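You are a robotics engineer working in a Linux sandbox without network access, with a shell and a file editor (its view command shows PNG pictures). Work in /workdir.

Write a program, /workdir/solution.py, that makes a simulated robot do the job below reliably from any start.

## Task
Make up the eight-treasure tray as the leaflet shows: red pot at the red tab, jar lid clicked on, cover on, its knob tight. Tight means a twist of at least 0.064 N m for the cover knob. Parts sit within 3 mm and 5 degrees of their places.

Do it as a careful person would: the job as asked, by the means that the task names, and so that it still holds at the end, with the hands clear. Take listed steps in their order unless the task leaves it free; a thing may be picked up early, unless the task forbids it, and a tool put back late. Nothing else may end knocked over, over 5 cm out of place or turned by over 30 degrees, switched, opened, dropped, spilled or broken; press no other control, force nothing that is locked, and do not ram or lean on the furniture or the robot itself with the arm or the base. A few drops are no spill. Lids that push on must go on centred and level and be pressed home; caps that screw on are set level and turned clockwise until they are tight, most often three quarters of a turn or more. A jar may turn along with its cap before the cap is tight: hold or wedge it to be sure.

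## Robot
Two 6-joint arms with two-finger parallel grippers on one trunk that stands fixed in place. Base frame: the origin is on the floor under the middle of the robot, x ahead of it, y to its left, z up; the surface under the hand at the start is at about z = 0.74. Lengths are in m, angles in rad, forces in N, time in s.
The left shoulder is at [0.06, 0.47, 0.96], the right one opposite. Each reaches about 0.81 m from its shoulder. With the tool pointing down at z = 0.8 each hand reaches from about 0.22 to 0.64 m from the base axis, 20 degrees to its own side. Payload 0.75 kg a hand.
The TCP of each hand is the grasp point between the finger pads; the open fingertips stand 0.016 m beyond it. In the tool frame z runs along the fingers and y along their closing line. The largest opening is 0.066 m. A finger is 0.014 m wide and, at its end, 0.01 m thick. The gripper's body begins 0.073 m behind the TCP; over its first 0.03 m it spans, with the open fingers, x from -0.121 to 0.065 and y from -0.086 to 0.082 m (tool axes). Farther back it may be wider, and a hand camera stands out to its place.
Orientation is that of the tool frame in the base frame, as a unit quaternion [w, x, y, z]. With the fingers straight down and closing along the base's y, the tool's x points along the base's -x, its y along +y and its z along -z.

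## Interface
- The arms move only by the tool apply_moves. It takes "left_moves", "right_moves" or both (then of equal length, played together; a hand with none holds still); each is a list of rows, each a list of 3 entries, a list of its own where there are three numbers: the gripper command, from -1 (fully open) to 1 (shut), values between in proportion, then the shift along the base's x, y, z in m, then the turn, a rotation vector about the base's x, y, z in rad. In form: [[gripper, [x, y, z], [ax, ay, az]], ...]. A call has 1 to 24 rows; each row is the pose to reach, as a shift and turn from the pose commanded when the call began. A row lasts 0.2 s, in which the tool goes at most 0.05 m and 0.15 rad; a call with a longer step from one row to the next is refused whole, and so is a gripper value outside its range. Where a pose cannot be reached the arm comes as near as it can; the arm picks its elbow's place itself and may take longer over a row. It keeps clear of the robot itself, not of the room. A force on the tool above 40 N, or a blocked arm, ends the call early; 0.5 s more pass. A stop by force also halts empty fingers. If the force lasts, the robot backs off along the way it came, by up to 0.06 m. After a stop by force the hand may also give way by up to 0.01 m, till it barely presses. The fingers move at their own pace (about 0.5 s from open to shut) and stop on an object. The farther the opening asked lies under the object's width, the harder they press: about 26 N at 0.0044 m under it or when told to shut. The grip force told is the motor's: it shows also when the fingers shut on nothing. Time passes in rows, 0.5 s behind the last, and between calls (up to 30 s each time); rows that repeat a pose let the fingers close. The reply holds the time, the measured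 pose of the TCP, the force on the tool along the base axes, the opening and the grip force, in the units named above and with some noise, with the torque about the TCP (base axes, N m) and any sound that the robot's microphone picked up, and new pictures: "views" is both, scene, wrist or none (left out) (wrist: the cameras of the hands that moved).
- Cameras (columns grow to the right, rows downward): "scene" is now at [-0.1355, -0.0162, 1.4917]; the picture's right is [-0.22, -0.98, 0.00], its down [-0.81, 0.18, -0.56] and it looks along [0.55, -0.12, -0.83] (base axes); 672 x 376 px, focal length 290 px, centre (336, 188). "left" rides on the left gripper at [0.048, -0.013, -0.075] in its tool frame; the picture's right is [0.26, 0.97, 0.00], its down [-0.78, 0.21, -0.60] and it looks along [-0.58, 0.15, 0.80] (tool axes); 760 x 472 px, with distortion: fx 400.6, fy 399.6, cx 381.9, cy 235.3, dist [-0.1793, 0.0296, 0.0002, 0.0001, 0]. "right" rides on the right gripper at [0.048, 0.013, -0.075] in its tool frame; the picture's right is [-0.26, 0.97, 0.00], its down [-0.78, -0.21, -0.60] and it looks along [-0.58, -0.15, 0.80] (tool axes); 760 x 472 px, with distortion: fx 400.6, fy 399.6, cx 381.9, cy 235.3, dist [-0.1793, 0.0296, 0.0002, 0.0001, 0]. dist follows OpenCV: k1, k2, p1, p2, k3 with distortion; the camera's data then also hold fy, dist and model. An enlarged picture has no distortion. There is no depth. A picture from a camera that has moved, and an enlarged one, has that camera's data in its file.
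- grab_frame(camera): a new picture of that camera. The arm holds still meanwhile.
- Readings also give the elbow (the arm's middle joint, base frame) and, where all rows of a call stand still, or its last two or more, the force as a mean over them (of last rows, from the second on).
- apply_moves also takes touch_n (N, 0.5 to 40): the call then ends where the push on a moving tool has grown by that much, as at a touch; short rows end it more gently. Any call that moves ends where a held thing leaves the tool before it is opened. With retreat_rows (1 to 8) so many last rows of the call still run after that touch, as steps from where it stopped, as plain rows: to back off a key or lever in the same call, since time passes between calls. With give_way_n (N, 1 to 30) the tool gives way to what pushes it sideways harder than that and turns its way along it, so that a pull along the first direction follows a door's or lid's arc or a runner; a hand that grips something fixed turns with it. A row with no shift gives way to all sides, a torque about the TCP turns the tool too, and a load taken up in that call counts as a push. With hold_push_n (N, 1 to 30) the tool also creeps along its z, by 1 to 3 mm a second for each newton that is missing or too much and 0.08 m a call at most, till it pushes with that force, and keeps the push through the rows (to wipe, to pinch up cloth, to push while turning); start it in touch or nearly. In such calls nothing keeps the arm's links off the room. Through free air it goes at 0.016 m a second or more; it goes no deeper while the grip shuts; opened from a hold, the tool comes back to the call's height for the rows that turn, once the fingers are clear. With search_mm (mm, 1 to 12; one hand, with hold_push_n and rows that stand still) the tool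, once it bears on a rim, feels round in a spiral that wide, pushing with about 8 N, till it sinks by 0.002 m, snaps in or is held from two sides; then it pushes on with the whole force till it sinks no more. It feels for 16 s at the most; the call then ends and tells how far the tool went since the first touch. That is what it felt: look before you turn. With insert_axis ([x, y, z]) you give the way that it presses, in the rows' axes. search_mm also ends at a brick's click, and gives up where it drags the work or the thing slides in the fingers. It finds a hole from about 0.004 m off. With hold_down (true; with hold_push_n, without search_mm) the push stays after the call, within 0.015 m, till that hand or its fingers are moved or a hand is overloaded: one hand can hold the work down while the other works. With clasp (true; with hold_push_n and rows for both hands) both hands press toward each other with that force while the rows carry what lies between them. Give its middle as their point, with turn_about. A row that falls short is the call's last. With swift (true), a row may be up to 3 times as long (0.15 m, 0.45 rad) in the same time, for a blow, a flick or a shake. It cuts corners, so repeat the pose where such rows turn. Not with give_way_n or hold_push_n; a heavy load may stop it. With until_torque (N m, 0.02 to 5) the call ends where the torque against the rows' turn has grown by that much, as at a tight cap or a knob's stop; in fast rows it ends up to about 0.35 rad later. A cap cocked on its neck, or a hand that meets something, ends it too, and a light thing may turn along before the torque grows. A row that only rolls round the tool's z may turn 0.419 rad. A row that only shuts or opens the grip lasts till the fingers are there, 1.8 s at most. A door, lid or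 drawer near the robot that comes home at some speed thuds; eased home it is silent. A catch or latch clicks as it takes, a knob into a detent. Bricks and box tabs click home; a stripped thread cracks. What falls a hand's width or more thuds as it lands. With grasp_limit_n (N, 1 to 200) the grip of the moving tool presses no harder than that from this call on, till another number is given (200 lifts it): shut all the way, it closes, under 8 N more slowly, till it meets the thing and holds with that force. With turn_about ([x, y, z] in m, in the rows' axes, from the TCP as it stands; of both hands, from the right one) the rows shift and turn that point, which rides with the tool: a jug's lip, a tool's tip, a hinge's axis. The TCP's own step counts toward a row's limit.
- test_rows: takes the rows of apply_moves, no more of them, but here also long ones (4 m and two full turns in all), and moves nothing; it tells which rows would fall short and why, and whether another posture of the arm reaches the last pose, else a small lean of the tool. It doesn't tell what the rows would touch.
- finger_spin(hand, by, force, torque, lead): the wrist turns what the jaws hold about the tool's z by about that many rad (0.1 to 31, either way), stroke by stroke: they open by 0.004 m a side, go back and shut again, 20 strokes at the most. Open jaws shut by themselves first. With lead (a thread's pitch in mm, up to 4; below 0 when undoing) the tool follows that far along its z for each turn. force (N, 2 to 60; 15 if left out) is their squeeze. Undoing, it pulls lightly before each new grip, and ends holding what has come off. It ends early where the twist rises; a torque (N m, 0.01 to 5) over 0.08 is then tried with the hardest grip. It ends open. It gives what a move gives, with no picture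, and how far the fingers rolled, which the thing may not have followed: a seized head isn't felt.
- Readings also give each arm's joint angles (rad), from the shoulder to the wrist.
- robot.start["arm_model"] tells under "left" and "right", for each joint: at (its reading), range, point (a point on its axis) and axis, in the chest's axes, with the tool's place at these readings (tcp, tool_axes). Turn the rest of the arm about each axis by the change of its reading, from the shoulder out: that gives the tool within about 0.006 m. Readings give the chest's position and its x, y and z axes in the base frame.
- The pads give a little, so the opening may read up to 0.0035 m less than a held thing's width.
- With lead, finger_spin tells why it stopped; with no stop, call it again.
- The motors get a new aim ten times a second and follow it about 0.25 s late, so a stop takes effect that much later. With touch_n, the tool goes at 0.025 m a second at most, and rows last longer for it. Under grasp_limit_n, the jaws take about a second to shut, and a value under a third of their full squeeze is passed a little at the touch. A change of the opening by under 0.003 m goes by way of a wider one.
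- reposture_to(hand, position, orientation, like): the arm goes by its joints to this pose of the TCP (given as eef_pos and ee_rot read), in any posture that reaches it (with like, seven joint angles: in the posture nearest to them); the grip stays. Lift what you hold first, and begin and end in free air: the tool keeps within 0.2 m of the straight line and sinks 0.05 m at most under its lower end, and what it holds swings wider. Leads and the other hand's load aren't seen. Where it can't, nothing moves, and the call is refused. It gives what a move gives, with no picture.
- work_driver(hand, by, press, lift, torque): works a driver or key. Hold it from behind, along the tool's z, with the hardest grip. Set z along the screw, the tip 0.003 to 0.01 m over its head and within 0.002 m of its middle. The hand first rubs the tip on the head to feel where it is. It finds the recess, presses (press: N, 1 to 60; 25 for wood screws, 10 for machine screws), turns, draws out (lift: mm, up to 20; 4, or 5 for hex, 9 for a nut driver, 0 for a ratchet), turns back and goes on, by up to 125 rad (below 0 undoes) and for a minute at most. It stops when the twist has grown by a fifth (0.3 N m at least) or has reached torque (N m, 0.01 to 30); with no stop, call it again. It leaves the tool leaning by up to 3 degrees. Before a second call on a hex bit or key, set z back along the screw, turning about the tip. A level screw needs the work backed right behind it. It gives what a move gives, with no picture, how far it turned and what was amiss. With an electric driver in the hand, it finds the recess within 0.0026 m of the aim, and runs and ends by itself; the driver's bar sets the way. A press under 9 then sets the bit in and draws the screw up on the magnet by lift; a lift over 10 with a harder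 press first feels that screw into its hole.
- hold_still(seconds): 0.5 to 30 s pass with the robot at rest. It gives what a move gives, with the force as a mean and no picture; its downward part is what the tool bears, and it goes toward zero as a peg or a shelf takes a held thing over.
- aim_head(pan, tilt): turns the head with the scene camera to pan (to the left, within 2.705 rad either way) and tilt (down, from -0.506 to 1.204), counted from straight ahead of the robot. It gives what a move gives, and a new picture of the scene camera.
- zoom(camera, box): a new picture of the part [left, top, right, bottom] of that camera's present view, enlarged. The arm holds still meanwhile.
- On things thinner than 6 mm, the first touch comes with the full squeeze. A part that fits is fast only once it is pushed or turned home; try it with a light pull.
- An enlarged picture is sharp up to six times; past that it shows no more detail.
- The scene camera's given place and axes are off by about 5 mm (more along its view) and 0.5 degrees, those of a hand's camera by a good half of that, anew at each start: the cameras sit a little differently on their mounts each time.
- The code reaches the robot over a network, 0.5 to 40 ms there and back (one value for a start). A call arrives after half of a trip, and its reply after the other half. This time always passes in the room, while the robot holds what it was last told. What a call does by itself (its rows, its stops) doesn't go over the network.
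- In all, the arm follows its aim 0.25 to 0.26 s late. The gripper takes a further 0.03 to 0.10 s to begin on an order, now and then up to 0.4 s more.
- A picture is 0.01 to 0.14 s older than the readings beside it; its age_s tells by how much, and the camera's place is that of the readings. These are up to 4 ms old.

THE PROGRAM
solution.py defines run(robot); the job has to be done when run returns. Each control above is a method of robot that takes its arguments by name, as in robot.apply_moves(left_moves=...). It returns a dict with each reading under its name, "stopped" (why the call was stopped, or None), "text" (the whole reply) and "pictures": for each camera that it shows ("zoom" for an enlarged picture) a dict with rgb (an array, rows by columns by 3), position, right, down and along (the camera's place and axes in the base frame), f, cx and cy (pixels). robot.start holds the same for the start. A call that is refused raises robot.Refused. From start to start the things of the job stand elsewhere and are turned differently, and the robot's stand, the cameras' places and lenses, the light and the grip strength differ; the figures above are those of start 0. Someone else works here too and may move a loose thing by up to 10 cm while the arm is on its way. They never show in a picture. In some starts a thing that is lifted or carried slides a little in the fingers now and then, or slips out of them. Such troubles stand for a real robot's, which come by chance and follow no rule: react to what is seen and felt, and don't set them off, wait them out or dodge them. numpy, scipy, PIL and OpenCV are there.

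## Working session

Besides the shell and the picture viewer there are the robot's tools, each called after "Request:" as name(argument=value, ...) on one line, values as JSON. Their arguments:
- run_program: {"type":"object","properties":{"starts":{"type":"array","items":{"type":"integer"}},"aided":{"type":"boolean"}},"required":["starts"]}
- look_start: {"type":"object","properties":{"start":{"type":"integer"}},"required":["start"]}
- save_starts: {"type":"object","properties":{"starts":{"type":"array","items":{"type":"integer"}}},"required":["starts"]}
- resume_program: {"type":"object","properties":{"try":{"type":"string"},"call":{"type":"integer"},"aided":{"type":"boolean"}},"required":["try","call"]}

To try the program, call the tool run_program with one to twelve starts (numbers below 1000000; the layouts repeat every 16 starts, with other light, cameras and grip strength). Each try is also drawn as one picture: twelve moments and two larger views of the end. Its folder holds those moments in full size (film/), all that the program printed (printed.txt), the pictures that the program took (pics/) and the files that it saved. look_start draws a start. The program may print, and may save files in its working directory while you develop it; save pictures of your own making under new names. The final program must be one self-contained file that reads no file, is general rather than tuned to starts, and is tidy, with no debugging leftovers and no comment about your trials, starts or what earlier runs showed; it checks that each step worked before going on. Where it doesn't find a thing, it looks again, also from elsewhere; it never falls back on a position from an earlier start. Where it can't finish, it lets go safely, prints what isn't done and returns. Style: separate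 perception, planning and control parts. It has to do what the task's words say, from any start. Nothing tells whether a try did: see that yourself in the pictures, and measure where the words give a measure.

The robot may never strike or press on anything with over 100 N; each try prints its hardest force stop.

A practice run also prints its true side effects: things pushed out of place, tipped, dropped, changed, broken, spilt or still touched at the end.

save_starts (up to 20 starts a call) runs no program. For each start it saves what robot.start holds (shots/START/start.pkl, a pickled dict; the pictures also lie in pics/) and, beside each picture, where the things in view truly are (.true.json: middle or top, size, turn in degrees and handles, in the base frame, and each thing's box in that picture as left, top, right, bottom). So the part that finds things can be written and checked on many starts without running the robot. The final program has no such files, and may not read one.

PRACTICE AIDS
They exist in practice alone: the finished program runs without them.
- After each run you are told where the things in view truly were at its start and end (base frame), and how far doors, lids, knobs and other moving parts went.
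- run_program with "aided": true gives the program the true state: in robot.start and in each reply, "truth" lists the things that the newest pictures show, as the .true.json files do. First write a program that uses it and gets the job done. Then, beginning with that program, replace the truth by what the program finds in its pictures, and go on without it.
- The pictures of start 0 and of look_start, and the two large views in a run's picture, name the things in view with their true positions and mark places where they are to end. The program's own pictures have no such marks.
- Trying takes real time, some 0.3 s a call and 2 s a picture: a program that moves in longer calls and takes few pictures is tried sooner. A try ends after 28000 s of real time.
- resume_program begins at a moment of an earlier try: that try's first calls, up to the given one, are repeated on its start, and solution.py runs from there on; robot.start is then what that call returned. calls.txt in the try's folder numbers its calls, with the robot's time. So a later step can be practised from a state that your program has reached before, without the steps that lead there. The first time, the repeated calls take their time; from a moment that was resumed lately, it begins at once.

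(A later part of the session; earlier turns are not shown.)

```bash
cd /workdir && cat src/15_models.py src/20_vision.py
```

```text
# Each thing's origin lies on the table under its middle. A pot's x points to its narrow end, the tray's to its tab.

POT_ORDER = ("red", "teal", "orange", "purple", "yellow", "blue", "pink", "green")  # counterclockwise from the tab
TRAY_FLOOR, TRAY_LEDGE, TRAY_RIDGE, TRAY_LIP = 0.006, 0.020, 0.0198, 0.029
TRAY_TAB = box((0.121, 0.131), (-0.012, 0.012), (0.008,))
POT_RADIUS = 0.0703
JAR_TOP, LID_HEIGHT, LID_SEAT = 0.046, 0.0116, 0.038
COVER_DISC, COVER_STUD = 0.044, 0.053


def pot_shape(paint):
    def wedge(half_length, half_width):
        narrow = half_width - 2 * half_length * np.tan(np.pi / 8)
        return np.array([[half_length, -narrow, 0.032], [half_length, narrow, 0.032],
                         [-half_length, half_width, 0.032], [-half_length, -half_width, 0.032]])

    top, window = wedge(0.037, 0.04185), wedge(0.031, 0.03287)
    fin = np.vstack([box((-0.0195, 0.0045), (-0.006, 0.006), (0.032, 0.0487)),
                     box((-0.0187, 0.0037), (-0.0052, 0.0052), (0.0495,))])
    sills = [Border(window[a] + np.outer(span, window[b] - window[a]), paint, closed=False)
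             for a, b, span in ((2, 1, (0.05, 0.85)), (0, 3, (0.15, 0.95)), (3, 2, (0.05, 0.38)), (3, 2, (0.62, 0.95)))]
    return Shape([Solid(np.vstack([top, top * [1, 1, 0]]), paint), Solid(fin, paint)], [Border(top, paint, fold=True), *sills])


def tray_shape():
    def ridge(middle):
        return [(middle - 0.0015, TRAY_FLOOR), (middle - 0.0015, TRAY_RIDGE - 0.003), (middle, TRAY_RIDGE),
                (middle + 0.0015, TRAY_RIDGE - 0.003), (middle + 0.0015, TRAY_FLOOR)]

    lip = [(0.1126, TRAY_LEDGE), (0.1126, 0.0266), (0.1114, 0.0286), (0.1088, 0.0286), (0.1085, 0.0283), (0.1085, TRAY_LEDGE)]
    divider = np.array([[x, y, z] for x in (0.0357, 0.1164) for y, z in ridge(0)])
    return Shape([Solid(np.vstack([octagon(0.1175, 0), octagon(0.1175, 0.004)]), "black", lambda a, b: a[2] + b[2] < 0.001, 0.004),
                  *octagon_walls([(a, z) for a in (0.1085, 0.1175) for z in (0.004, TRAY_LEDGE)], "black", TRAY_LEDGE - 0.001),
                  *octagon_walls(lip, "gold", TRAY_LEDGE + 0.001), *octagon_walls(ridge(0.0305), "gold", TRAY_FLOOR + 0.001),
                  *[Solid(divider @ rot_z((k + 0.5) * np.pi / 4).T, "gold",
                          lambda a, b: length(a - b) > 0.03 and a[2] > TRAY_FLOOR + 0.002, 0.004) for k in range(8)]])


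def cover_shape():
    metal = [Solid(turned_body([(0.0154, COVER_DISC - 0.002), (0.0154, COVER_DISC)], 32), "gold"),
             Solid(turned_body([(0.002, COVER_DISC), (0.002, COVER_STUD)], 16), "gold", None, 0.001)]
    return Shape([*octagon_walls([(a, z) for a in (0.1125, 0.1164) for z in (0.0421, 0.0427)], "trim"),
                  *octagon_walls([(a, z) for a in (0.1161, 0.1166) for z in (0, 0.0038)], "trim"), *metal],
                 glass=[Solid(np.vstack([octagon(0.1166, 0), octagon(0.1166, 0.0427)]))])


def jar_shape():
    return Shape([Solid(turned_body([(0.026, 0), (0.028, 0.002), (0.028, 0.0375), (0.027, 0.0385)]), "white"),
                  Solid(turned_body([(0.0238, 0.0385), (0.0238, JAR_TOP)]), "white")],
                 [Border(ring(0.0238, JAR_TOP), "white"), Border(ring(0.0215, JAR_TOP)[::-1], "white")])


def lid_shape():
    return Shape([Solid(turned_body([(0.0283, 0), (0.0283, 0.0096), (0.0277, 0.011), (0.0263, LID_HEIGHT)]), "gold")])


def knob_shape():
    return Shape([Solid(turned_body([(0.0142, 0.0103), (0.0147, 0.0108), (0.0147, 0.025), (0.0142, 0.0255)], 24), "red", None, 0.0015),
                  Solid(turned_body([(0.0106, 0), (0.0106, 0.0103)], 24), "gold", None, 0.0015)])


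# The gripper, in the tool frame. A finger's sections are its spans along x and y, at a z.

WIDEST_GAP = 0.066
PAD = np.array([0.0033, 0.0, 0.0127])
FINGER_SECTIONS = (((-0.0017, 0.0083), (0.0, 0.0017), 0.0167), ((-0.0152, 0.016), (0.0037, 0.0185), -0.022),
                   ((-0.019, 0.0215), (0.004, 0.026), -0.04), ((-0.021, 0.028), (0.005, 0.029), -0.051),
                   ((-0.02, 0.025), (0.007, 0.03), -0.068))
HAND_BLOCKS = (((-0.024, 0.024), (-0.086, 0.086), (-0.098, -0.073)), ((0.03, 0.065), (-0.027, 0.027), (-0.095, -0.073)),
               ((-0.121, -0.03), (-0.025, 0.025), (-0.125, -0.085)), ((-0.03, 0.03), (-0.035, 0.035), (-0.22, -0.11)))


@functools.lru_cache(None)
def finger_shape(gap):
    """Both fingers at an opening; only their ends are looked for in pictures."""
    sections = [box(xs, ys, (z,)) + [0, gap / 2, 0] for xs, ys, z in FINGER_SECTIONS]
    return Shape(Solid(np.vstack(sections[k:k + 2]) * [1, side, 1], None if k else "black", lambda a, b: max(a[2], b[2]) > 0, 0.001)
                 for k in range(len(sections) - 1) for side in (1, -1))


@functools.lru_cache(None)
def hand_points(gap):
    """Points spread over the fingers, at an opening, and over the body of the hand."""
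    sections = [box(xs, ys, (z,)) + [0, gap / 2, 0] for xs, ys, z in FINGER_SECTIONS]
    finger = np.vstack([np.linspace(a, b, 1 + int(abs(a - b)[0, 2] / 0.012), endpoint=False).reshape(-1, 3)
                        for a, b in zip(sections, sections[1:])])
    blocks = [box(*(np.linspace(low, high, 2 + int((high - low) / step)) for (low, high), step in zip(block, (0.025, 0.025, 0.06))))
              for block in HAND_BLOCKS]
    return np.vstack([finger, finger * [1, -1, 1], *blocks])

# ======================================================================================================
# Perception: pictures, edges and the fit of models to them
# ======================================================================================================

# paint: hue and its tolerance (degrees), least saturation, most saturation
PAINTS = {
    "red": (1, 12, 0.2, 2), "teal": (176, 16, 0.2, 2), "orange": (23, 9, 0.25, 2), "purple": (277, 18, 0.2, 2),
    "yellow": (48, 9, 0.25, 2), "blue": (224, 16, 0.2, 2), "pink": (336, 14, 0.16, 0.7), "green": (125, 24, 0.2, 2),
    "gold": (43, 13, 0.3, 2), "trim": (40, 18, 0.25, 2),
}


def ramp(values, low, high):
    return np.clip((values - low) / (high - low), 0, 1)


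def white_of(rgb):
    """The colour of the light, from the picture's light and nearly grey parts."""
    pixels = rgb[::3, ::3].reshape(-1, 3).astype(np.float32) + 1
    pixels = pixels[pixels.max(axis=1) < 250]
    white = np.ones(3, np.float32)
    for spread in (0.4, 0.2, 0.1):
        balanced = pixels / white
        level = balanced.mean(axis=1)
        grey = np.ptp(balanced, axis=1) < spread * level
        if grey.sum() < 200:
            break
        grey &= level >= 0.7 * np.percentile(level[grey], 90)
        white = np.median(pixels[grey], axis=0)
    return np.maximum(white, 30)


class Body:
    """Something whose pose is sought. `doubt` is the covariance of the pose (3 shifts and 3 turns along the base axes,
    about the pivot), or None if it is known. A body with a `carrier` moves along with that other body."""

    def __init__(self, pose, shape=None, doubt=None, pivot=None):
        self.pose, self.shape, self.doubt, self.pivot = pose, shape, doubt, pivot
        self.carrier = self.covariance = None


class View:
    """A picture with its lens; `camera` is the Body of the camera that took it."""

    def __init__(self, picture, camera, white=None):
        self.camera = camera
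        self.focal = np.array([picture["f"], picture.get("fy", picture["f"])])
        self.centre = np.array([picture["cx"], picture["cy"]]) - 0.5
        self.dist = picture.get("dist")
        self.white = white_of(picture["rgb"]) if white is None else white
        self.image = cv2.GaussianBlur(picture["rgb"].astype(np.float32) / self.white.astype(np.float32), (0, 0), 0.7)
        self.size = np.array(self.image.shape[1::-1])
        self.hsv = cv2.cvtColor(self.image, cv2.COLOR_RGB2HSV)
        self.blind = np.zeros(self.image.shape[:2], np.uint8)
        self.maps = {}

    @property
    def eye(self):
        return self.camera.pose[:3, 3]

    def project(self, points):
        """Pixels of points; those that the lens cannot show come out far outside the picture."""
        local = (np.asarray(points) - self.eye) @ self.camera.pose[:3, :3]
        plane = local[..., :2] / np.maximum(local[..., 2:], 1e-4)
        if self.dist is not None:
            k1, k2, p1, p2, k3 = self.dist
            x, y = plane[..., 0], plane[..., 1]
            r2 = np.minimum(x * x + y * y, 2.5)
            gain = 1 + r2 * (k1 + r2 * (k2 + r2 * k3))
            plane = np.stack([x * gain + 2 * p1 * x * y + p2 * (r2 + 2 * x * x),
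                              y * gain + 2 * p2 * x * y + p1 * (r2 + 2 * y * y)], axis=-1)
        return plane * self.focal + self.centre

    def ray(self, pixel):
        plane = (np.asarray(pixel, float) - self.centre) / self.focal
        if self.dist is not None:
            plane = cv2.undistortPoints(plane.reshape(1, 1, 2), np.eye(3), np.asarray(self.dist, float)).ravel()
        return self.camera.pose[:3, :3] @ unit(np.r_[plane, 1.0])

    def on_level(self, pixel, z):
        ray = self.ray(pixel)
        return self.eye + ray * (z - self.eye[2]) / min(ray[2], -1e-3)

    def holds(self, pixels, margin=0.0):
        """Which pixels lie in the picture and are not blanked out."""
        columns, rows = np.moveaxis(np.clip(pixels.round(), 0, self.size - 1).astype(int), -1, 0)
        return np.all((pixels >= margin) & (pixels <= self.size - 1 - margin), axis=-1) & (self.blind[rows, columns] == 0)

    def may_show(self, body):
        pixels = self.project(carry(body.pose, body.shape.hull.corners))
        return np.all(pixels.max(axis=0) > 0) and np.all(pixels.min(axis=0) < self.size)

    def silhouette(self, pose, solids, margin):
        """A mask of what convex solids cover in the picture, grown by a margin in pixels."""
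        mask = np.zeros_like(self.blind)
        for solid in solids:
            points = carry(pose, solid.corners)
            points = points[(points - self.eye) @ self.camera.pose[:3, 2] > 0.005]
            if len(points) >= 3:
                outline = cv2.convexHull(np.clip(self.project(points), -2e4, 2e4).round().astype(np.int32))
                cv2.fillConvexPoly(mask, outline, 1)
                cv2.polylines(mask, [outline], True, 1, 2 * margin + 1)
        return mask

    def paint_map(self, paint):
        """How well each pixel matches a paint, from 0 to 1."""
        if paint not in self.maps:
            hue, saturation, value = cv2.split(self.hsv)
            if paint == "black":
                match = ramp(value, 0.62, 0.42) * ramp(saturation * value, 0.2, 0.1)
            elif paint == "white":
                match = ramp(value, 0.45, 0.7) * ramp(saturation, 0.32, 0.18)
            else:
                middle, tolerance, low, high = PAINTS[paint]
                match = (ramp(np.abs(wrapped(hue - middle, 360)), 1.5 * tolerance, 0.75 * tolerance)
                         * ramp(saturation, low - 0.1, low + 0.1) * ramp(saturation, high + 0.08, high - 0.08)
                         * ramp(value, 0.14, 0.3))
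            if paint == "trim":
                blue = self.image[..., 2]
                match = np.maximum(match, ramp(blue / (cv2.morphologyEx(blue, cv2.MORPH_CLOSE, np.ones((11, 11))) + 0.01), 0.88, 0.72))
            self.maps[paint] = match.astype(np.float32)
        return self.maps[paint]


def sampled(image, pixels):
    pixels = pixels.astype(np.float32)
    return cv2.remap(image, pixels[..., 0], pixels[..., 1], cv2.INTER_LINEAR, borderMode=cv2.BORDER_REPLICATE)


class Sighting:
    """The edges of one body that should show in one view, and the places where the picture has such edges."""

    def __init__(self, view, body, others):
        self.view, self.body = view, body
        eye = carry(inverse(body.pose), view.eye)
        parts = [part for part in body.shape.solids + body.shape.borders if part.paint]
        outlines = [part.outline(eye) for part in parts]
        edges = np.concatenate(outlines)
        paints = np.concatenate([[part.paint] * len(outline) for part, outline in zip(parts, outlines)])
        lighter = np.concatenate([np.full(len(outline), isinstance(part, Border))
                                  for part, outline in zip(parts, outlines)])
        shown = view.holds(view.project(carry(body.pose, edges[:, 0])), 4)
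        shown &= np.abs(np.einsum("nj,nj->n", edges[:, 1], unit(eye - edges[:, 0]))) < 0.97
        self.edges, self.paints, self.lighter = edges[shown], paints[shown], lighter[shown]
        if len(self.edges):
            shown = ~self.hidden(eye, others)
            self.edges, self.paints, self.lighter = self.edges[shown], self.paints[shown], self.lighter[shown]
        self.pixels, self.normals = self.in_picture()
        self.offsets = self.strengths = None

    def hidden(self, eye, others):
        """Which edges are hidden, or have the same paint of the same body behind them."""
        points = self.edges[:, 0]
        sight = unit(points - eye)
        across = unit(np.cross(self.edges[:, 1], sight))
        beside = points - 0.0008 * across * np.sign(np.einsum("nj,nj->n", across, self.edges[:, 2]))[:, None]
        hidden = np.zeros(len(points), bool)
        for solid in self.body.shape.solids:
            hidden |= solid.cuts(points, eye, -0.0002)
            alike = (self.paints == solid.paint) & ~self.lighter
            if alike.any():
                hidden[alike] |= solid.cuts(beside[alike] + 0.3 * sight[alike], eye, -0.0001)
        for other in others:
            if other is not self.body:
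                into = inverse(other.pose) @ self.body.pose
                starts, end = carry(into, points - 0.002 * sight), carry(into, eye)
                if other.shape.hull.cuts(starts, end, 0.0005).any():
                    for solid in other.shape.solids:
                        hidden |= solid.cuts(starts, end, 0.0005)
        return hidden

    def in_picture(self):
        """The edges' pixels and their outward normals in the picture."""
        point, direction, inward = self.edges.transpose(1, 0, 2)
        pixels, ahead, inside = self.view.project(
            carry(self.body.pose, np.stack([point, point + 1e-4 * direction, point + 1e-4 * inward])))
        normals = unit((ahead - pixels)[:, ::-1] * [1, -1])
        return pixels, normals * np.where(np.einsum("nj,nj->n", normals, inside - pixels) > 0, -1, 1)[:, None]

    def contrast(self, shifts, reach):
        """For each shift of the whole outline in the picture: how much better its inside matches than its outside."""
        total = np.zeros(len(shifts))
        for paint in set(self.paints):
            chosen = np.flatnonzero(self.paints == paint)
            chosen, count = chosen[::1 + len(chosen) // 200], len(chosen)
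            pixels, step = self.pixels[chosen] + shifts[:, None], reach * self.normals[chosen]
            match, value = self.view.paint_map(paint), self.view.hsv[..., 2]
            inside, outside = sampled(match, pixels - step), sampled(match, pixels + step)
            lighter = inside * np.clip(4 * (sampled(value, pixels - step) - sampled(value, pixels + step)), -1, 1)
            total += count * np.where(self.lighter[chosen], 0.6 * lighter, inside - outside).mean(axis=1)
        return total

    def search(self, reach):
        """Finds, across each edge and within a reach in pixels, the three best matching steps in the picture."""
        steps = np.arange(-reach - 2.5, reach + 2.75, 0.5)
        line = self.pixels[:, None] + steps[None, :, None] * self.normals[:, None]
        sideways = self.normals[:, None, ::-1] * [1, -1]
        colours = sum(sampled(self.view.image, line + k * sideways) for k in (-1.2, 0, 1.2)) / 3
        match = np.zeros(line.shape[:2], np.float32)
        for paint in set(self.paints):
            match[self.paints == paint] = sampled(self.view.paint_map(paint), line[self.paints == paint])
        change = colours[:, 2:-6] - colours[:, 6:-2]
        slope = np.linalg.norm(colours[:, 3:-5] - colours[:, 5:-3], axis=2)
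        inside, outside = np.maximum(match[:, :-8], match[:, 1:-7]), match[:, 8:]
        size = np.linalg.norm(change, axis=2)
        quality = inside * np.where(self.lighter[:, None], ramp(change.max(axis=2), 0.015, 0.08)
                                    * (change.max(axis=2) > -change.min(axis=2)),
                                    ramp(size, 0.03, 0.16) * (1 - 0.8 * ramp(outside, 0.4, 0.9)))
        left, middle, right = slope[:, :-2], slope[:, 1:-1], slope[:, 2:]
        quality = quality[:, 1:-1] * ((middle >= left) & (middle > right))
        quality *= ramp(middle / ((middle * (quality > 0.3)).max(axis=1, keepdims=True) + 1e-9), 0.15, 0.5)
        places = steps[5:-5] + 0.25 * np.clip((left - right) / np.minimum(left - 2 * middle + right, -1e-9), -1, 1)
        best = np.argsort(-quality, axis=1)[:, :3]
        self.offsets, self.strengths = np.take_along_axis(places, best, 1), np.take_along_axis(quality, best, 1)

    def misses(self, scale):
        """Each edge's distance in pixels to the step that suits it best, and the weight which that step gets."""
        points = carry(self.body.pose, self.edges[:, 0])
        moved = np.einsum("nj,nj->n", self.view.project(points) - self.pixels, self.normals)
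        misses = self.offsets - moved[:, None]
        weights = self.strengths / (1 + (misses / scale) ** 2) ** 2
        best = weights.argmax(axis=1)[:, None]
        return np.take_along_axis(misses, best, 1)[:, 0], np.take_along_axis(weights, best, 1)[:, 0]

    def gradients(self):
        """The edges' points, and how their pixels move along the normals when the points move."""
        points = carry(self.body.pose, self.edges[:, 0])
        moved = self.view.project(points + 1e-5 * np.eye(3)[:, None]) - self.view.project(points)
        return points, np.einsum("knj,nj->nk", moved, self.normals) / 1e-5

    def found(self):
        """How many of the edges have a step right where they should be."""
        misses, weights = self.misses(2.0)
        return int(np.sum((np.abs(misses) < 1.3) & (weights > 0.15)))


class Fit:
    """Moves bodies and cameras, as far as their doubt allows, until the bodies' edges lie on the pictures' edges."""

    PIXEL_NOISE = 1.5

    def __init__(self, views, sought, others=(), fixed_cameras=False):
        self.views, self.sought = list(views), list(sought)
        self.others = self.sought + [body for body in others if body not in self.sought]
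        cameras = [] if fixed_cameras else {id(view.camera): view.camera for view in self.views}.values()
        self.free = [body for body in (*cameras, *self.sought) if body.doubt is not None]
        self.origins = [body.pose for body in self.free]
        self.pivots = [self.pivot_of(body) for body in self.free]
        self.twists = np.zeros((len(self.free), 6))
        self.sightings = []

    @staticmethod
    def pivot_of(body):
        return body.pose[:3, 3] if body.pivot is None else body.pivot

    def sight(self):
        self.sightings = [Sighting(view, body, self.others) for view in self.views for body in self.sought
                          if view.may_show(body)]
        self.sightings = [sighting for sighting in self.sightings if len(sighting.edges) >= 4]

    def solve(self, equations):
        """One Gauss-Newton step on (sighting, misses, weights) triples."""
        size = 6 * len(self.free)
        if not size:
            return
        normal = block_diag(*[np.linalg.inv(body.doubt) for body in self.free])
        pull = -normal @ self.twists.ravel()
        for sighting, misses, weights in equations:
            points, gradients = sighting.gradients()
            jacobian = np.zeros((len(points), size))
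            for body, sign in ((sighting.body, 1), (sighting.body.carrier, 1), (sighting.view.camera, -1)):
                if body in self.free:
                    k = self.free.index(body)
                    arms = points - self.pivots[k] - self.twists[k, :3]
                    jacobian[:, 6 * k:6 * k + 6] += sign * np.hstack([gradients, np.cross(arms, gradients)])
            weighted = jacobian.T * weights / self.PIXEL_NOISE ** 2
            normal += weighted @ jacobian
            pull += weighted @ misses
        covariance = np.linalg.inv(normal)
        self.twists += (covariance @ pull).reshape(-1, 6)
        for k, body in enumerate(self.free):
            body.pose = twisted(self.origins[k], self.twists[k], self.pivots[k])
            if body.carrier in self.free:
                j = self.free.index(body.carrier)
                body.pose = twisted(body.pose, self.twists[j], self.pivots[j])
            body.covariance = covariance[6 * k:6 * k + 6, 6 * k:6 * k + 6]

    def slide(self, groups, reach):
        """Coarse start: for each (view, bodies) group, finds the shift in the picture, of up to `reach` pixels, that
        suits the bodies' outlines best, and moves what is free by that much."""
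        self.sight()
        equations = []
        for view, bodies in groups:
            sightings = [s for s in self.sightings if s.view is view and s.body in bodies]
            if not sightings:
                continue
            best = np.zeros(2)
            for span, step in ((reach, max(2.0, reach / 16)), (4.0, 1.0)):
                shifts = best + np.mgrid[-span:span + 0.1:step, -span:span + 0.1:step].reshape(2, -1).T
                scores = sum(sighting.contrast(shifts, 1.5 + step / 2) for sighting in sightings)
                best = shifts[np.argmax(scores - 1e-3 * np.linalg.norm(shifts, axis=1))]
            equations += [(s, s.normals @ best, np.full(len(s.edges), 0.2)) for s in sightings]
        if equations:
            self.solve(equations)
        return self

    def refine(self, reaches=(9, 5, 3)):
        for reach in reaches:
            self.sight()
            for sighting in self.sightings:
                sighting.search(reach)
            for scale in (0.9, 0.6, 0.45, 0.35):
                self.solve([(s, *s.misses(scale * reach)) for s in self.sightings])
        return self

    def undo(self):
        for body, origin in zip(self.free, self.origins):
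            body.pose = origin

    def expected(self, body):
        """How many of a body's edges should show."""
        return sum(len(sighting.edges) for sighting in self.sightings if sighting.body is body)

    def support(self, body):
        """How many of a body's edges were found, and which share of those that should show."""
        found = sum(sighting.found() for sighting in self.sightings if sighting.body is body)
        return found, found / max(1, self.expected(body))
```

```bash
cd /workdir && cat src/22_things.py src/24_search.py src/26_calibration.py src/28_eyes.py
```

```text
# ======================================================================================================
# The things of the job
# ======================================================================================================

def level_doubt(shift, turn):
    return np.diag([shift, shift, 1e-5, 1e-5, 1e-5, turn]) ** 2


def free_doubt(shift, turn):
    return np.diag([shift] * 3 + [turn] * 3) ** 2


RESTING, SOUGHT = level_doubt(0.001, 1 * DEG), level_doubt(0.008, 6 * DEG)
SEATED, LOOSE = free_doubt(0.0005, 0.5 * DEG), free_doubt(0.004, 4 * DEG)


class Handle:
    """Where a thing is gripped: above `place`, whose z is the lowest that the fingertips may come, with the fingers
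    closing across one of the `widths`, which are spread evenly round the thing, starting along its y. The open fingers
    leave `play` on either side."""

    def __init__(self, place, widths, play):
        self.place, self.widths, self.play = np.array(place, float), widths, play
        self.widest_gap = min(WIDEST_GAP, max(widths) + 2 * play)


class Thing(Body):
    """`period` is the turn after which it looks the same (0: round), and `blot` the paint, width and height of the
    patch of colour by which it is first found. `depth` is how far it sinks into or over something at its place."""

    def __init__(self, name, shape, period, blot, handle, depth=0.0):
        super().__init__(None, shape, RESTING)
        self.name, self.period, self.blot, self.handle, self.depth = name, period, blot, handle, depth
        self.placed = False

    def corners(self):
        return carry(self.pose, self.shape.hull.corners)

    def base_points(self):
        """Points spread over its underside, in its own frame."""
        outline = cv2.convexHull(self.shape.hull.corners[:, :2].astype(np.float32))[:, 0]
        rim = np.vstack([np.linspace(a, b, 1 + int(length(b - a) / 0.02), endpoint=False)
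                         for a, b in zip(outline, np.roll(outline, -1, axis=0))])
        return np.vstack([np.c_[share * rim, np.zeros(len(rim))] for share in (1, 0.6)] + [np.zeros(3)])


class Kit:
    """The things of the job, and their places in the tray as the leaflet shows them."""

    def __init__(self):
        self.tray = Thing("tray", tray_shape(), np.pi / 4, ("black", 0.22, 0.015), Handle((0, 0.1125, 0.014), [0.009] * 2, 0.008))
        self.pots = [Thing(f"{paint} pot", pot_shape(paint), 2 * np.pi, (paint, 0.07, 0.022),
                           Handle((-0.0075, 0, 0.036), [0.012, 0.024] * 2, 0.008), TRAY_LIP - TRAY_FLOOR) for paint in POT_ORDER]
        self.jar = Thing("seed jar", jar_shape(), 0, ("red", 0.034, 0.040), Handle((0, 0, 0.022), [0.056] * 24, 0.006),
                         TRAY_RIDGE - TRAY_FLOOR)
        self.lid = Thing("jar lid", lid_shape(), 0, ("gold", 0.056, 0.008), Handle((0, 0, 0.0015), [0.057] * 24, 0.006),
                         JAR_TOP - LID_SEAT)
        self.cover = Thing("cover", cover_shape(), np.pi / 4, ("gold", 0.028, COVER_DISC),
                           Handle((0, 0, COVER_DISC + 0.0005), [0.004] * 24, 0.008), 0.018)
        self.knob = Thing("cover knob", knob_shape(), 0, ("red", 0.03, 0.02), Handle((0, 0, 0.011), [0.029] * 24, 0.007),
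                          COVER_STUD - COVER_DISC)
        self.things = [self.tray, *self.pots, self.cover, self.jar, self.lid, self.knob]

    def found(self):
        return [thing for thing in self.things if thing.pose is not None]

    def put(self, thing, pose):
        thing.pose = pose

    def place_of(self, thing):
        if thing in self.pots:
            compartment = turned(self.tray.pose, self.pots.index(thing) * np.pi / 4)
            return compartment @ pose_of([POT_RADIUS, 0, TRAY_FLOOR], rot_z(np.pi))
        base, height = {self.jar: (self.tray, TRAY_FLOOR), self.lid: (self.jar, LID_SEAT),
                        self.cover: (self.tray, TRAY_LEDGE), self.knob: (self.cover, COVER_DISC)}[thing]
        return pose_of(carry(base.pose, height * UP), self.tray.pose[:3, :3])

# ======================================================================================================
# Perception: finding things, and what else stands on the table
# ======================================================================================================

WORK_AREA = np.array([[0.15, -0.7], [0.9, 0.7]])


def table_grid(cell):
    xs, ys = (np.arange(low, high, cell) for low, high in WORK_AREA.T)
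    return np.stack(np.meshgrid(xs, ys, [TABLE_Z], indexing="ij"), axis=-1)[:, :, 0]


def blots(view, thing):
    """The places where a view has a patch of the thing's colour and size, each with its score."""
    paint, width, height = thing.blot
    cell = max(0.003, width / 25)
    grid = table_grid(cell)
    pixels = view.project(grid + height * UP)
    shown = view.holds(pixels)
    match = sampled(view.paint_map(paint), pixels) * shown
    if paint != "black":
        match *= ramp(sampled(view.hsv[..., 2], pixels), 0.0, 0.7)
    score = cv2.GaussianBlur(match, (0, 0), width / cell / 4) - cv2.GaussianBlur(match, (0, 0), width / cell / 1.5)
    peaks = (score == cv2.dilate(score, np.ones((9, 9)))) & (score > 0.06) & shown
    return zip(score[peaks], grid[peaks])


def fitted_near(view, thing, place, others):
    """Tries the thing's model, turned every way, near a place. Gives the best pose and the share of its edges found."""
    reach = (0.004 + 0.2 * thing.blot[1]) * view.focal[0] / length(place - view.eye)
    step = max(2.0, reach / 7)
    shifts = np.mgrid[-reach:reach + 0.1:step, -reach:reach + 0.1:step].reshape(2, -1).T
    trials = []
    for yaw in np.arange(0, thing.period or 0.1, min(15 * DEG, thing.period / 6) or 1):
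        body = Body(standing(place, yaw), thing.shape, SOUGHT)
        sighting = Sighting(view, body, others)
        if len(sighting.edges) >= 15:
            trials.append((sighting.contrast(shifts, 1.5 + step / 2).max() / len(sighting.edges), body))
    best = (None, 0.0)
    for contrast, body in sorted(trials, key=lambda trial: -trial[0])[:5 if thing.period > np.pi else 1]:
        if contrast > 0.05:
            fit = Fit([view], [body], others, fixed_cameras=True).slide([(view, [body])], reach).refine((7, 4, 3))
            found, share = fit.support(body)
            whole = np.mean(view.holds(view.project(carry(body.pose, thing.shape.hull.corners))))
            if found >= 15 and share * np.sqrt(whole) > best[1]:
                best = (body.pose, share * np.sqrt(whole))
    return best


def locate(thing, views, others):
    """Where the thing stands on the table according to the views, or None."""
    taken = [footprint(other) for other in others]
    leads = [(score, place, view) for view in views for score, place in blots(view, thing)
             if all(cv2.pointPolygonTest(outline, place[:2], False) < 0 for outline in taken)]
    best, best_share = None, 0.5
    for _, place, view in sorted(leads, key=lambda lead: -lead[0])[:30]:
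        pose, share = fitted_near(view, thing, place, others)
        if share > best_share:
            best, best_share = pose, share
        if best_share > 0.8:
            break
    return best


def footprint(thing):
    return cv2.convexHull(thing.corners()[:, :2].astype(np.float32))


def tab_turn(tray, views, others):
    """The turn that brings the tray's x to its red tab, or None if no tab shows."""
    scores = np.zeros(8)
    for view in views:
        red = view.paint_map("red").copy()
        for other in others:
            red *= 1 - view.silhouette(other.pose, other.shape.solids, 1)
        pixels = view.project([carry(turned(tray.pose, k * np.pi / 4), TRAY_TAB) for k in range(8)])
        scores = np.maximum(scores, (sampled(red, pixels) * view.holds(pixels)).mean(axis=1))
    return scores.argmax() * np.pi / 4 if scores.max() > 0.2 else None


def foreign_heights(views, things, cell):
    """How tall anything that is not part of the job can be at each place of the table: as tall as the upright above
    that place stays on dark or coloured parts of the pictures."""
    grid, rises = table_grid(cell), np.arange(0, 0.151, 0.005)
    foreign, bare = np.zeros((2, len(rises), *grid.shape[:2]), bool)
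    for view in views:
        known = np.any([view.silhouette(thing.pose, [thing.shape.hull], 4) for thing in things], axis=0)
        marked = ((view.hsv[..., 1] > 0.25) | (view.hsv[..., 2] < 0.6)) & ~known
        marked = cv2.morphologyEx(marked.astype(np.uint8), cv2.MORPH_CLOSE, np.ones((13, 13)))
        for k, rise in enumerate(rises):
            pixels = view.project(grid + rise * UP)
            shown = view.holds(pixels)
            hit = sampled(marked, pixels) > 0
            foreign[k] |= shown & hit
            bare[k] |= shown & ~hit
    standing_part = np.logical_and.accumulate(foreign | ~bare & (rises > 0)[:, None, None], axis=0)
    heights = np.max((standing_part & foreign) * rises[:, None, None], axis=0)
    heights[grid[..., 0] < min(thing.corners()[:, 0].min() for thing in things)] = 0
    return cv2.morphologyEx(heights.astype(np.float32), cv2.MORPH_OPEN, np.ones((2, 2)))


class Calibration:
    """How an arm's true tool pose differs from what its joints read; a Kalman filter learns it from the hand camera.

    The state holds lasting joint offsets, a twist of the whole arm about its shoulder, joint offsets that change with
    the posture, and a twist at the tool that holds only close to the last look.
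    """

    SPREAD = np.r_[0.015, 0.025, 0.03, 0.04, 0.05, 0.05, [0.006] * 3, [0.006] * 3,
                   0.002, 0.004, 0.005, 0.008, 0.008, 0.008, [0.0008] * 3, [0.003] * 3]
    FADING = np.repeat([0.0, 0.0, 1.0, 4.0], 6)  # for each rad that the joints move

    def __init__(self, chain):
        self.chain, self.last_joints = chain, np.zeros(6)
        self.state, self.covariance = np.zeros(24), np.diag(self.SPREAD ** 2)

    def parts(self):
        lasting, whole, changing, local = self.state.reshape(4, 6)
        return twisted(np.eye(4), whole, self.chain.shoulder), lasting + changing, twisted(np.eye(4), local, np.zeros(3))

    def true_pose(self, joints):
        whole, offsets, local = self.parts()
        return whole @ self.chain.pose(joints + offsets) @ local

    def joints_for(self, poses):
        whole, offsets, local = self.parts()
        return self.chain.solve(inverse(whole) @ poses @ inverse(local)) - offsets

    def effects(self, joints):
        """How the tool twists with each entry of the state."""
        pose, jacobian, whole = self.true_pose(joints), self.chain.jacobian(joints + self.parts()[1]), np.eye(6)
        whole[:3, 3:] = np.cross(np.eye(3), pose[:3, 3] - self.chain.shoulder).T
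        return np.hstack([jacobian, whole, jacobian, block_diag(pose[:3, :3], pose[:3, :3])])

    def doubt_at(self, joints):
        """Moves the filter on to a posture, and gives the covariance of the tool's pose there."""
        kept = np.exp(-self.FADING * (0.02 + length(joints - self.last_joints)))
        self.covariance = self.covariance * np.outer(kept, kept) + np.diag((1 - kept ** 2) * self.SPREAD ** 2)
        self.last_joints, effects = joints, self.effects(joints)
        return effects @ self.covariance @ effects.T

    def learn(self, seen_pose, seen_doubt):
        """Takes in the tool's pose as a fit has found it, starting from the last doubt given."""
        effects = self.effects(self.last_joints)
        doubt = effects @ self.covariance @ effects.T
        gain = self.covariance @ effects.T @ np.linalg.inv(doubt)
        for _ in range(2):
            self.state += gain @ twist_between(self.true_pose(self.last_joints), seen_pose)
        self.covariance -= gain @ (doubt - seen_doubt) @ gain.T


# ======================================================================================================
# Perception: looking with the head and with the hands
# ======================================================================================================

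def camera_pose(picture):
    axes = np.array([picture["right"], picture["down"], picture["along"]]).T
    return pose_of(picture["position"], Rotation.from_matrix(axes).as_matrix())


class Eyes:
    """Keeps the poses of the kit's things, and the arms' calibration, in line with what the cameras show."""

    FOREIGN_CELL = 0.004

    def __init__(self, link, kit):
        self.link, self.kit = link, kit
        self.head = self.head_picture = self.foreign = None

    def aim_head(self, pan, tilt):
        self.head_picture = self.link.call("aim_head", pan=pan, tilt=tilt)["pictures"]["scene"]
        self.head = Body(camera_pose(self.head_picture), doubt=free_doubt(0.006, 0.01))

    def close_up(self, points):
        """An enlarged view from the head that takes in the points."""
        whole = View(self.head_picture, self.head)
        pixels = np.clip(whole.project(points), 0, whole.size)
        corners = [*np.floor(pixels.min(axis=0)), *np.ceil(pixels.max(axis=0))]
        picture = self.link.call("zoom", camera="scene", box=[int(corner) for corner in corners])["pictures"]["zoom"]
        return View(picture, self.head)

    def survey(self):
        """Looks over the whole table and finds again whatever is not where it was."""
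        kit = self.kit
        views = [self.close_up(box((x - 0.18, x + 0.18), (y - 0.33, y + 0.33), (TABLE_Z + 0.02,)))
                 for x in (0.36, 0.64) for y in (0.29, -0.29)]
        if kit.found():
            fit = self.fit_all(views)
            for thing in kit.found():
                if not thing.placed and fit.support(thing)[1] < 0.4:
                    kit.put(thing, None)
        for thing in kit.things:
            if thing.pose is None and not thing.placed:
                kit.put(thing, locate(thing, views, kit.found()))
                if thing is kit.tray and thing.pose is not None:
                    turn = tab_turn(thing, views, kit.found()[1:])
                    kit.put(thing, None if turn is None else turned(thing.pose, turn))
        if kit.found():
            self.fit_all(views)
            self.foreign = foreign_heights(views, kit.found(), self.FOREIGN_CELL)

    def fit_all(self, views):
        things = self.kit.found()
        for thing in things:
            thing.doubt = SEATED if thing.placed else SOUGHT
        return Fit(views, things).slide([(view, [thing]) for view in views for thing in things], 8).refine((5, 3))

    def find_mount(self, arm):
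        """Finds from the open fingertips how the camera sits on a hand. Tells whether they showed well enough."""
        picture = self.link.call("grab_frame", camera=arm.side)["pictures"][arm.side]
        view = View(picture, Body(arm.mount, doubt=free_doubt(0.003, 0.004)))
        fingers = Body(np.eye(4), finger_shape(round(arm.gap, 4)))
        fit = Fit([view], [fingers]).slide([(view, [fingers])], 40).refine((15, 9, 5, 3))
        if fit.support(fingers)[1] > 0.8:
            arm.mount = view.camera.pose
        return arm.mount is view.camera.pose

    def look(self, arm, *doubtful):
        """Takes a picture with a hand's camera. The doubtful things may have moved. Gives the things that should show
        and do not."""
        picture = self.link.call("grab_frame", camera=arm.side)["pictures"][arm.side]
        tool, things = arm.tool, self.kit.found()
        view = View(picture, Body(tool @ arm.mount, doubt=arm.calibration.doubt_at(arm.joints), pivot=tool[:3, 3]))
        view.blind = view.silhouette(tool, finger_shape(round(arm.gap, 3)).solids, 7)
        for thing in things:
            thing.carrier = self.kit.tray if thing.placed else None
            thing.doubt = (SEATED if thing.placed else RESTING) if thing not in doubtful else LOOSE if thing.placed else SOUGHT
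        if arm.load:
            arm.load.pose, arm.load.doubt, arm.load.carrier = tool @ arm.hold, LOOSE, view.camera
        fit = self.fit_hand_view(view, things, [arm.load] * bool(arm.load) + list(doubtful))
        amiss = [thing for thing in things if fit.expected(thing) >= 25 and fit.support(thing)[1] < 0.35]
        if amiss:
            fit.undo()
            fit = self.fit_hand_view(view, [thing for thing in things if thing not in amiss], doubtful, amiss)
        arm.calibration.learn(view.camera.pose @ inverse(arm.mount), view.camera.covariance)
        if arm.load and arm.load not in amiss:
            arm.hold = inverse(arm.tool) @ arm.load.pose
        self.view, self.fit = view, fit
        return amiss

    @staticmethod
    def fit_hand_view(view, things, doubtful, others=()):
        fit = Fit([view], things, others)
        standing_things = [thing for thing in things if thing.carrier is not view.camera]
        spread = np.sqrt(np.diag(view.camera.doubt))
        reach = 3 * view.focal[0] * (spread[:3].max() / 0.2 + spread[3:].max())
        while reach > 25:
            reach = min(reach, 110)
            fit.slide([(view, standing_things)] if reach > 60 else [(view, [thing]) for thing in standing_things], reach)
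            reach /= 2.2
        fit.slide([(view, [thing]) for thing in things], 12)
        fit.slide([(view, [thing]) for thing in things if thing in doubtful], 30)
        return fit.refine((9, 5, 3))
```

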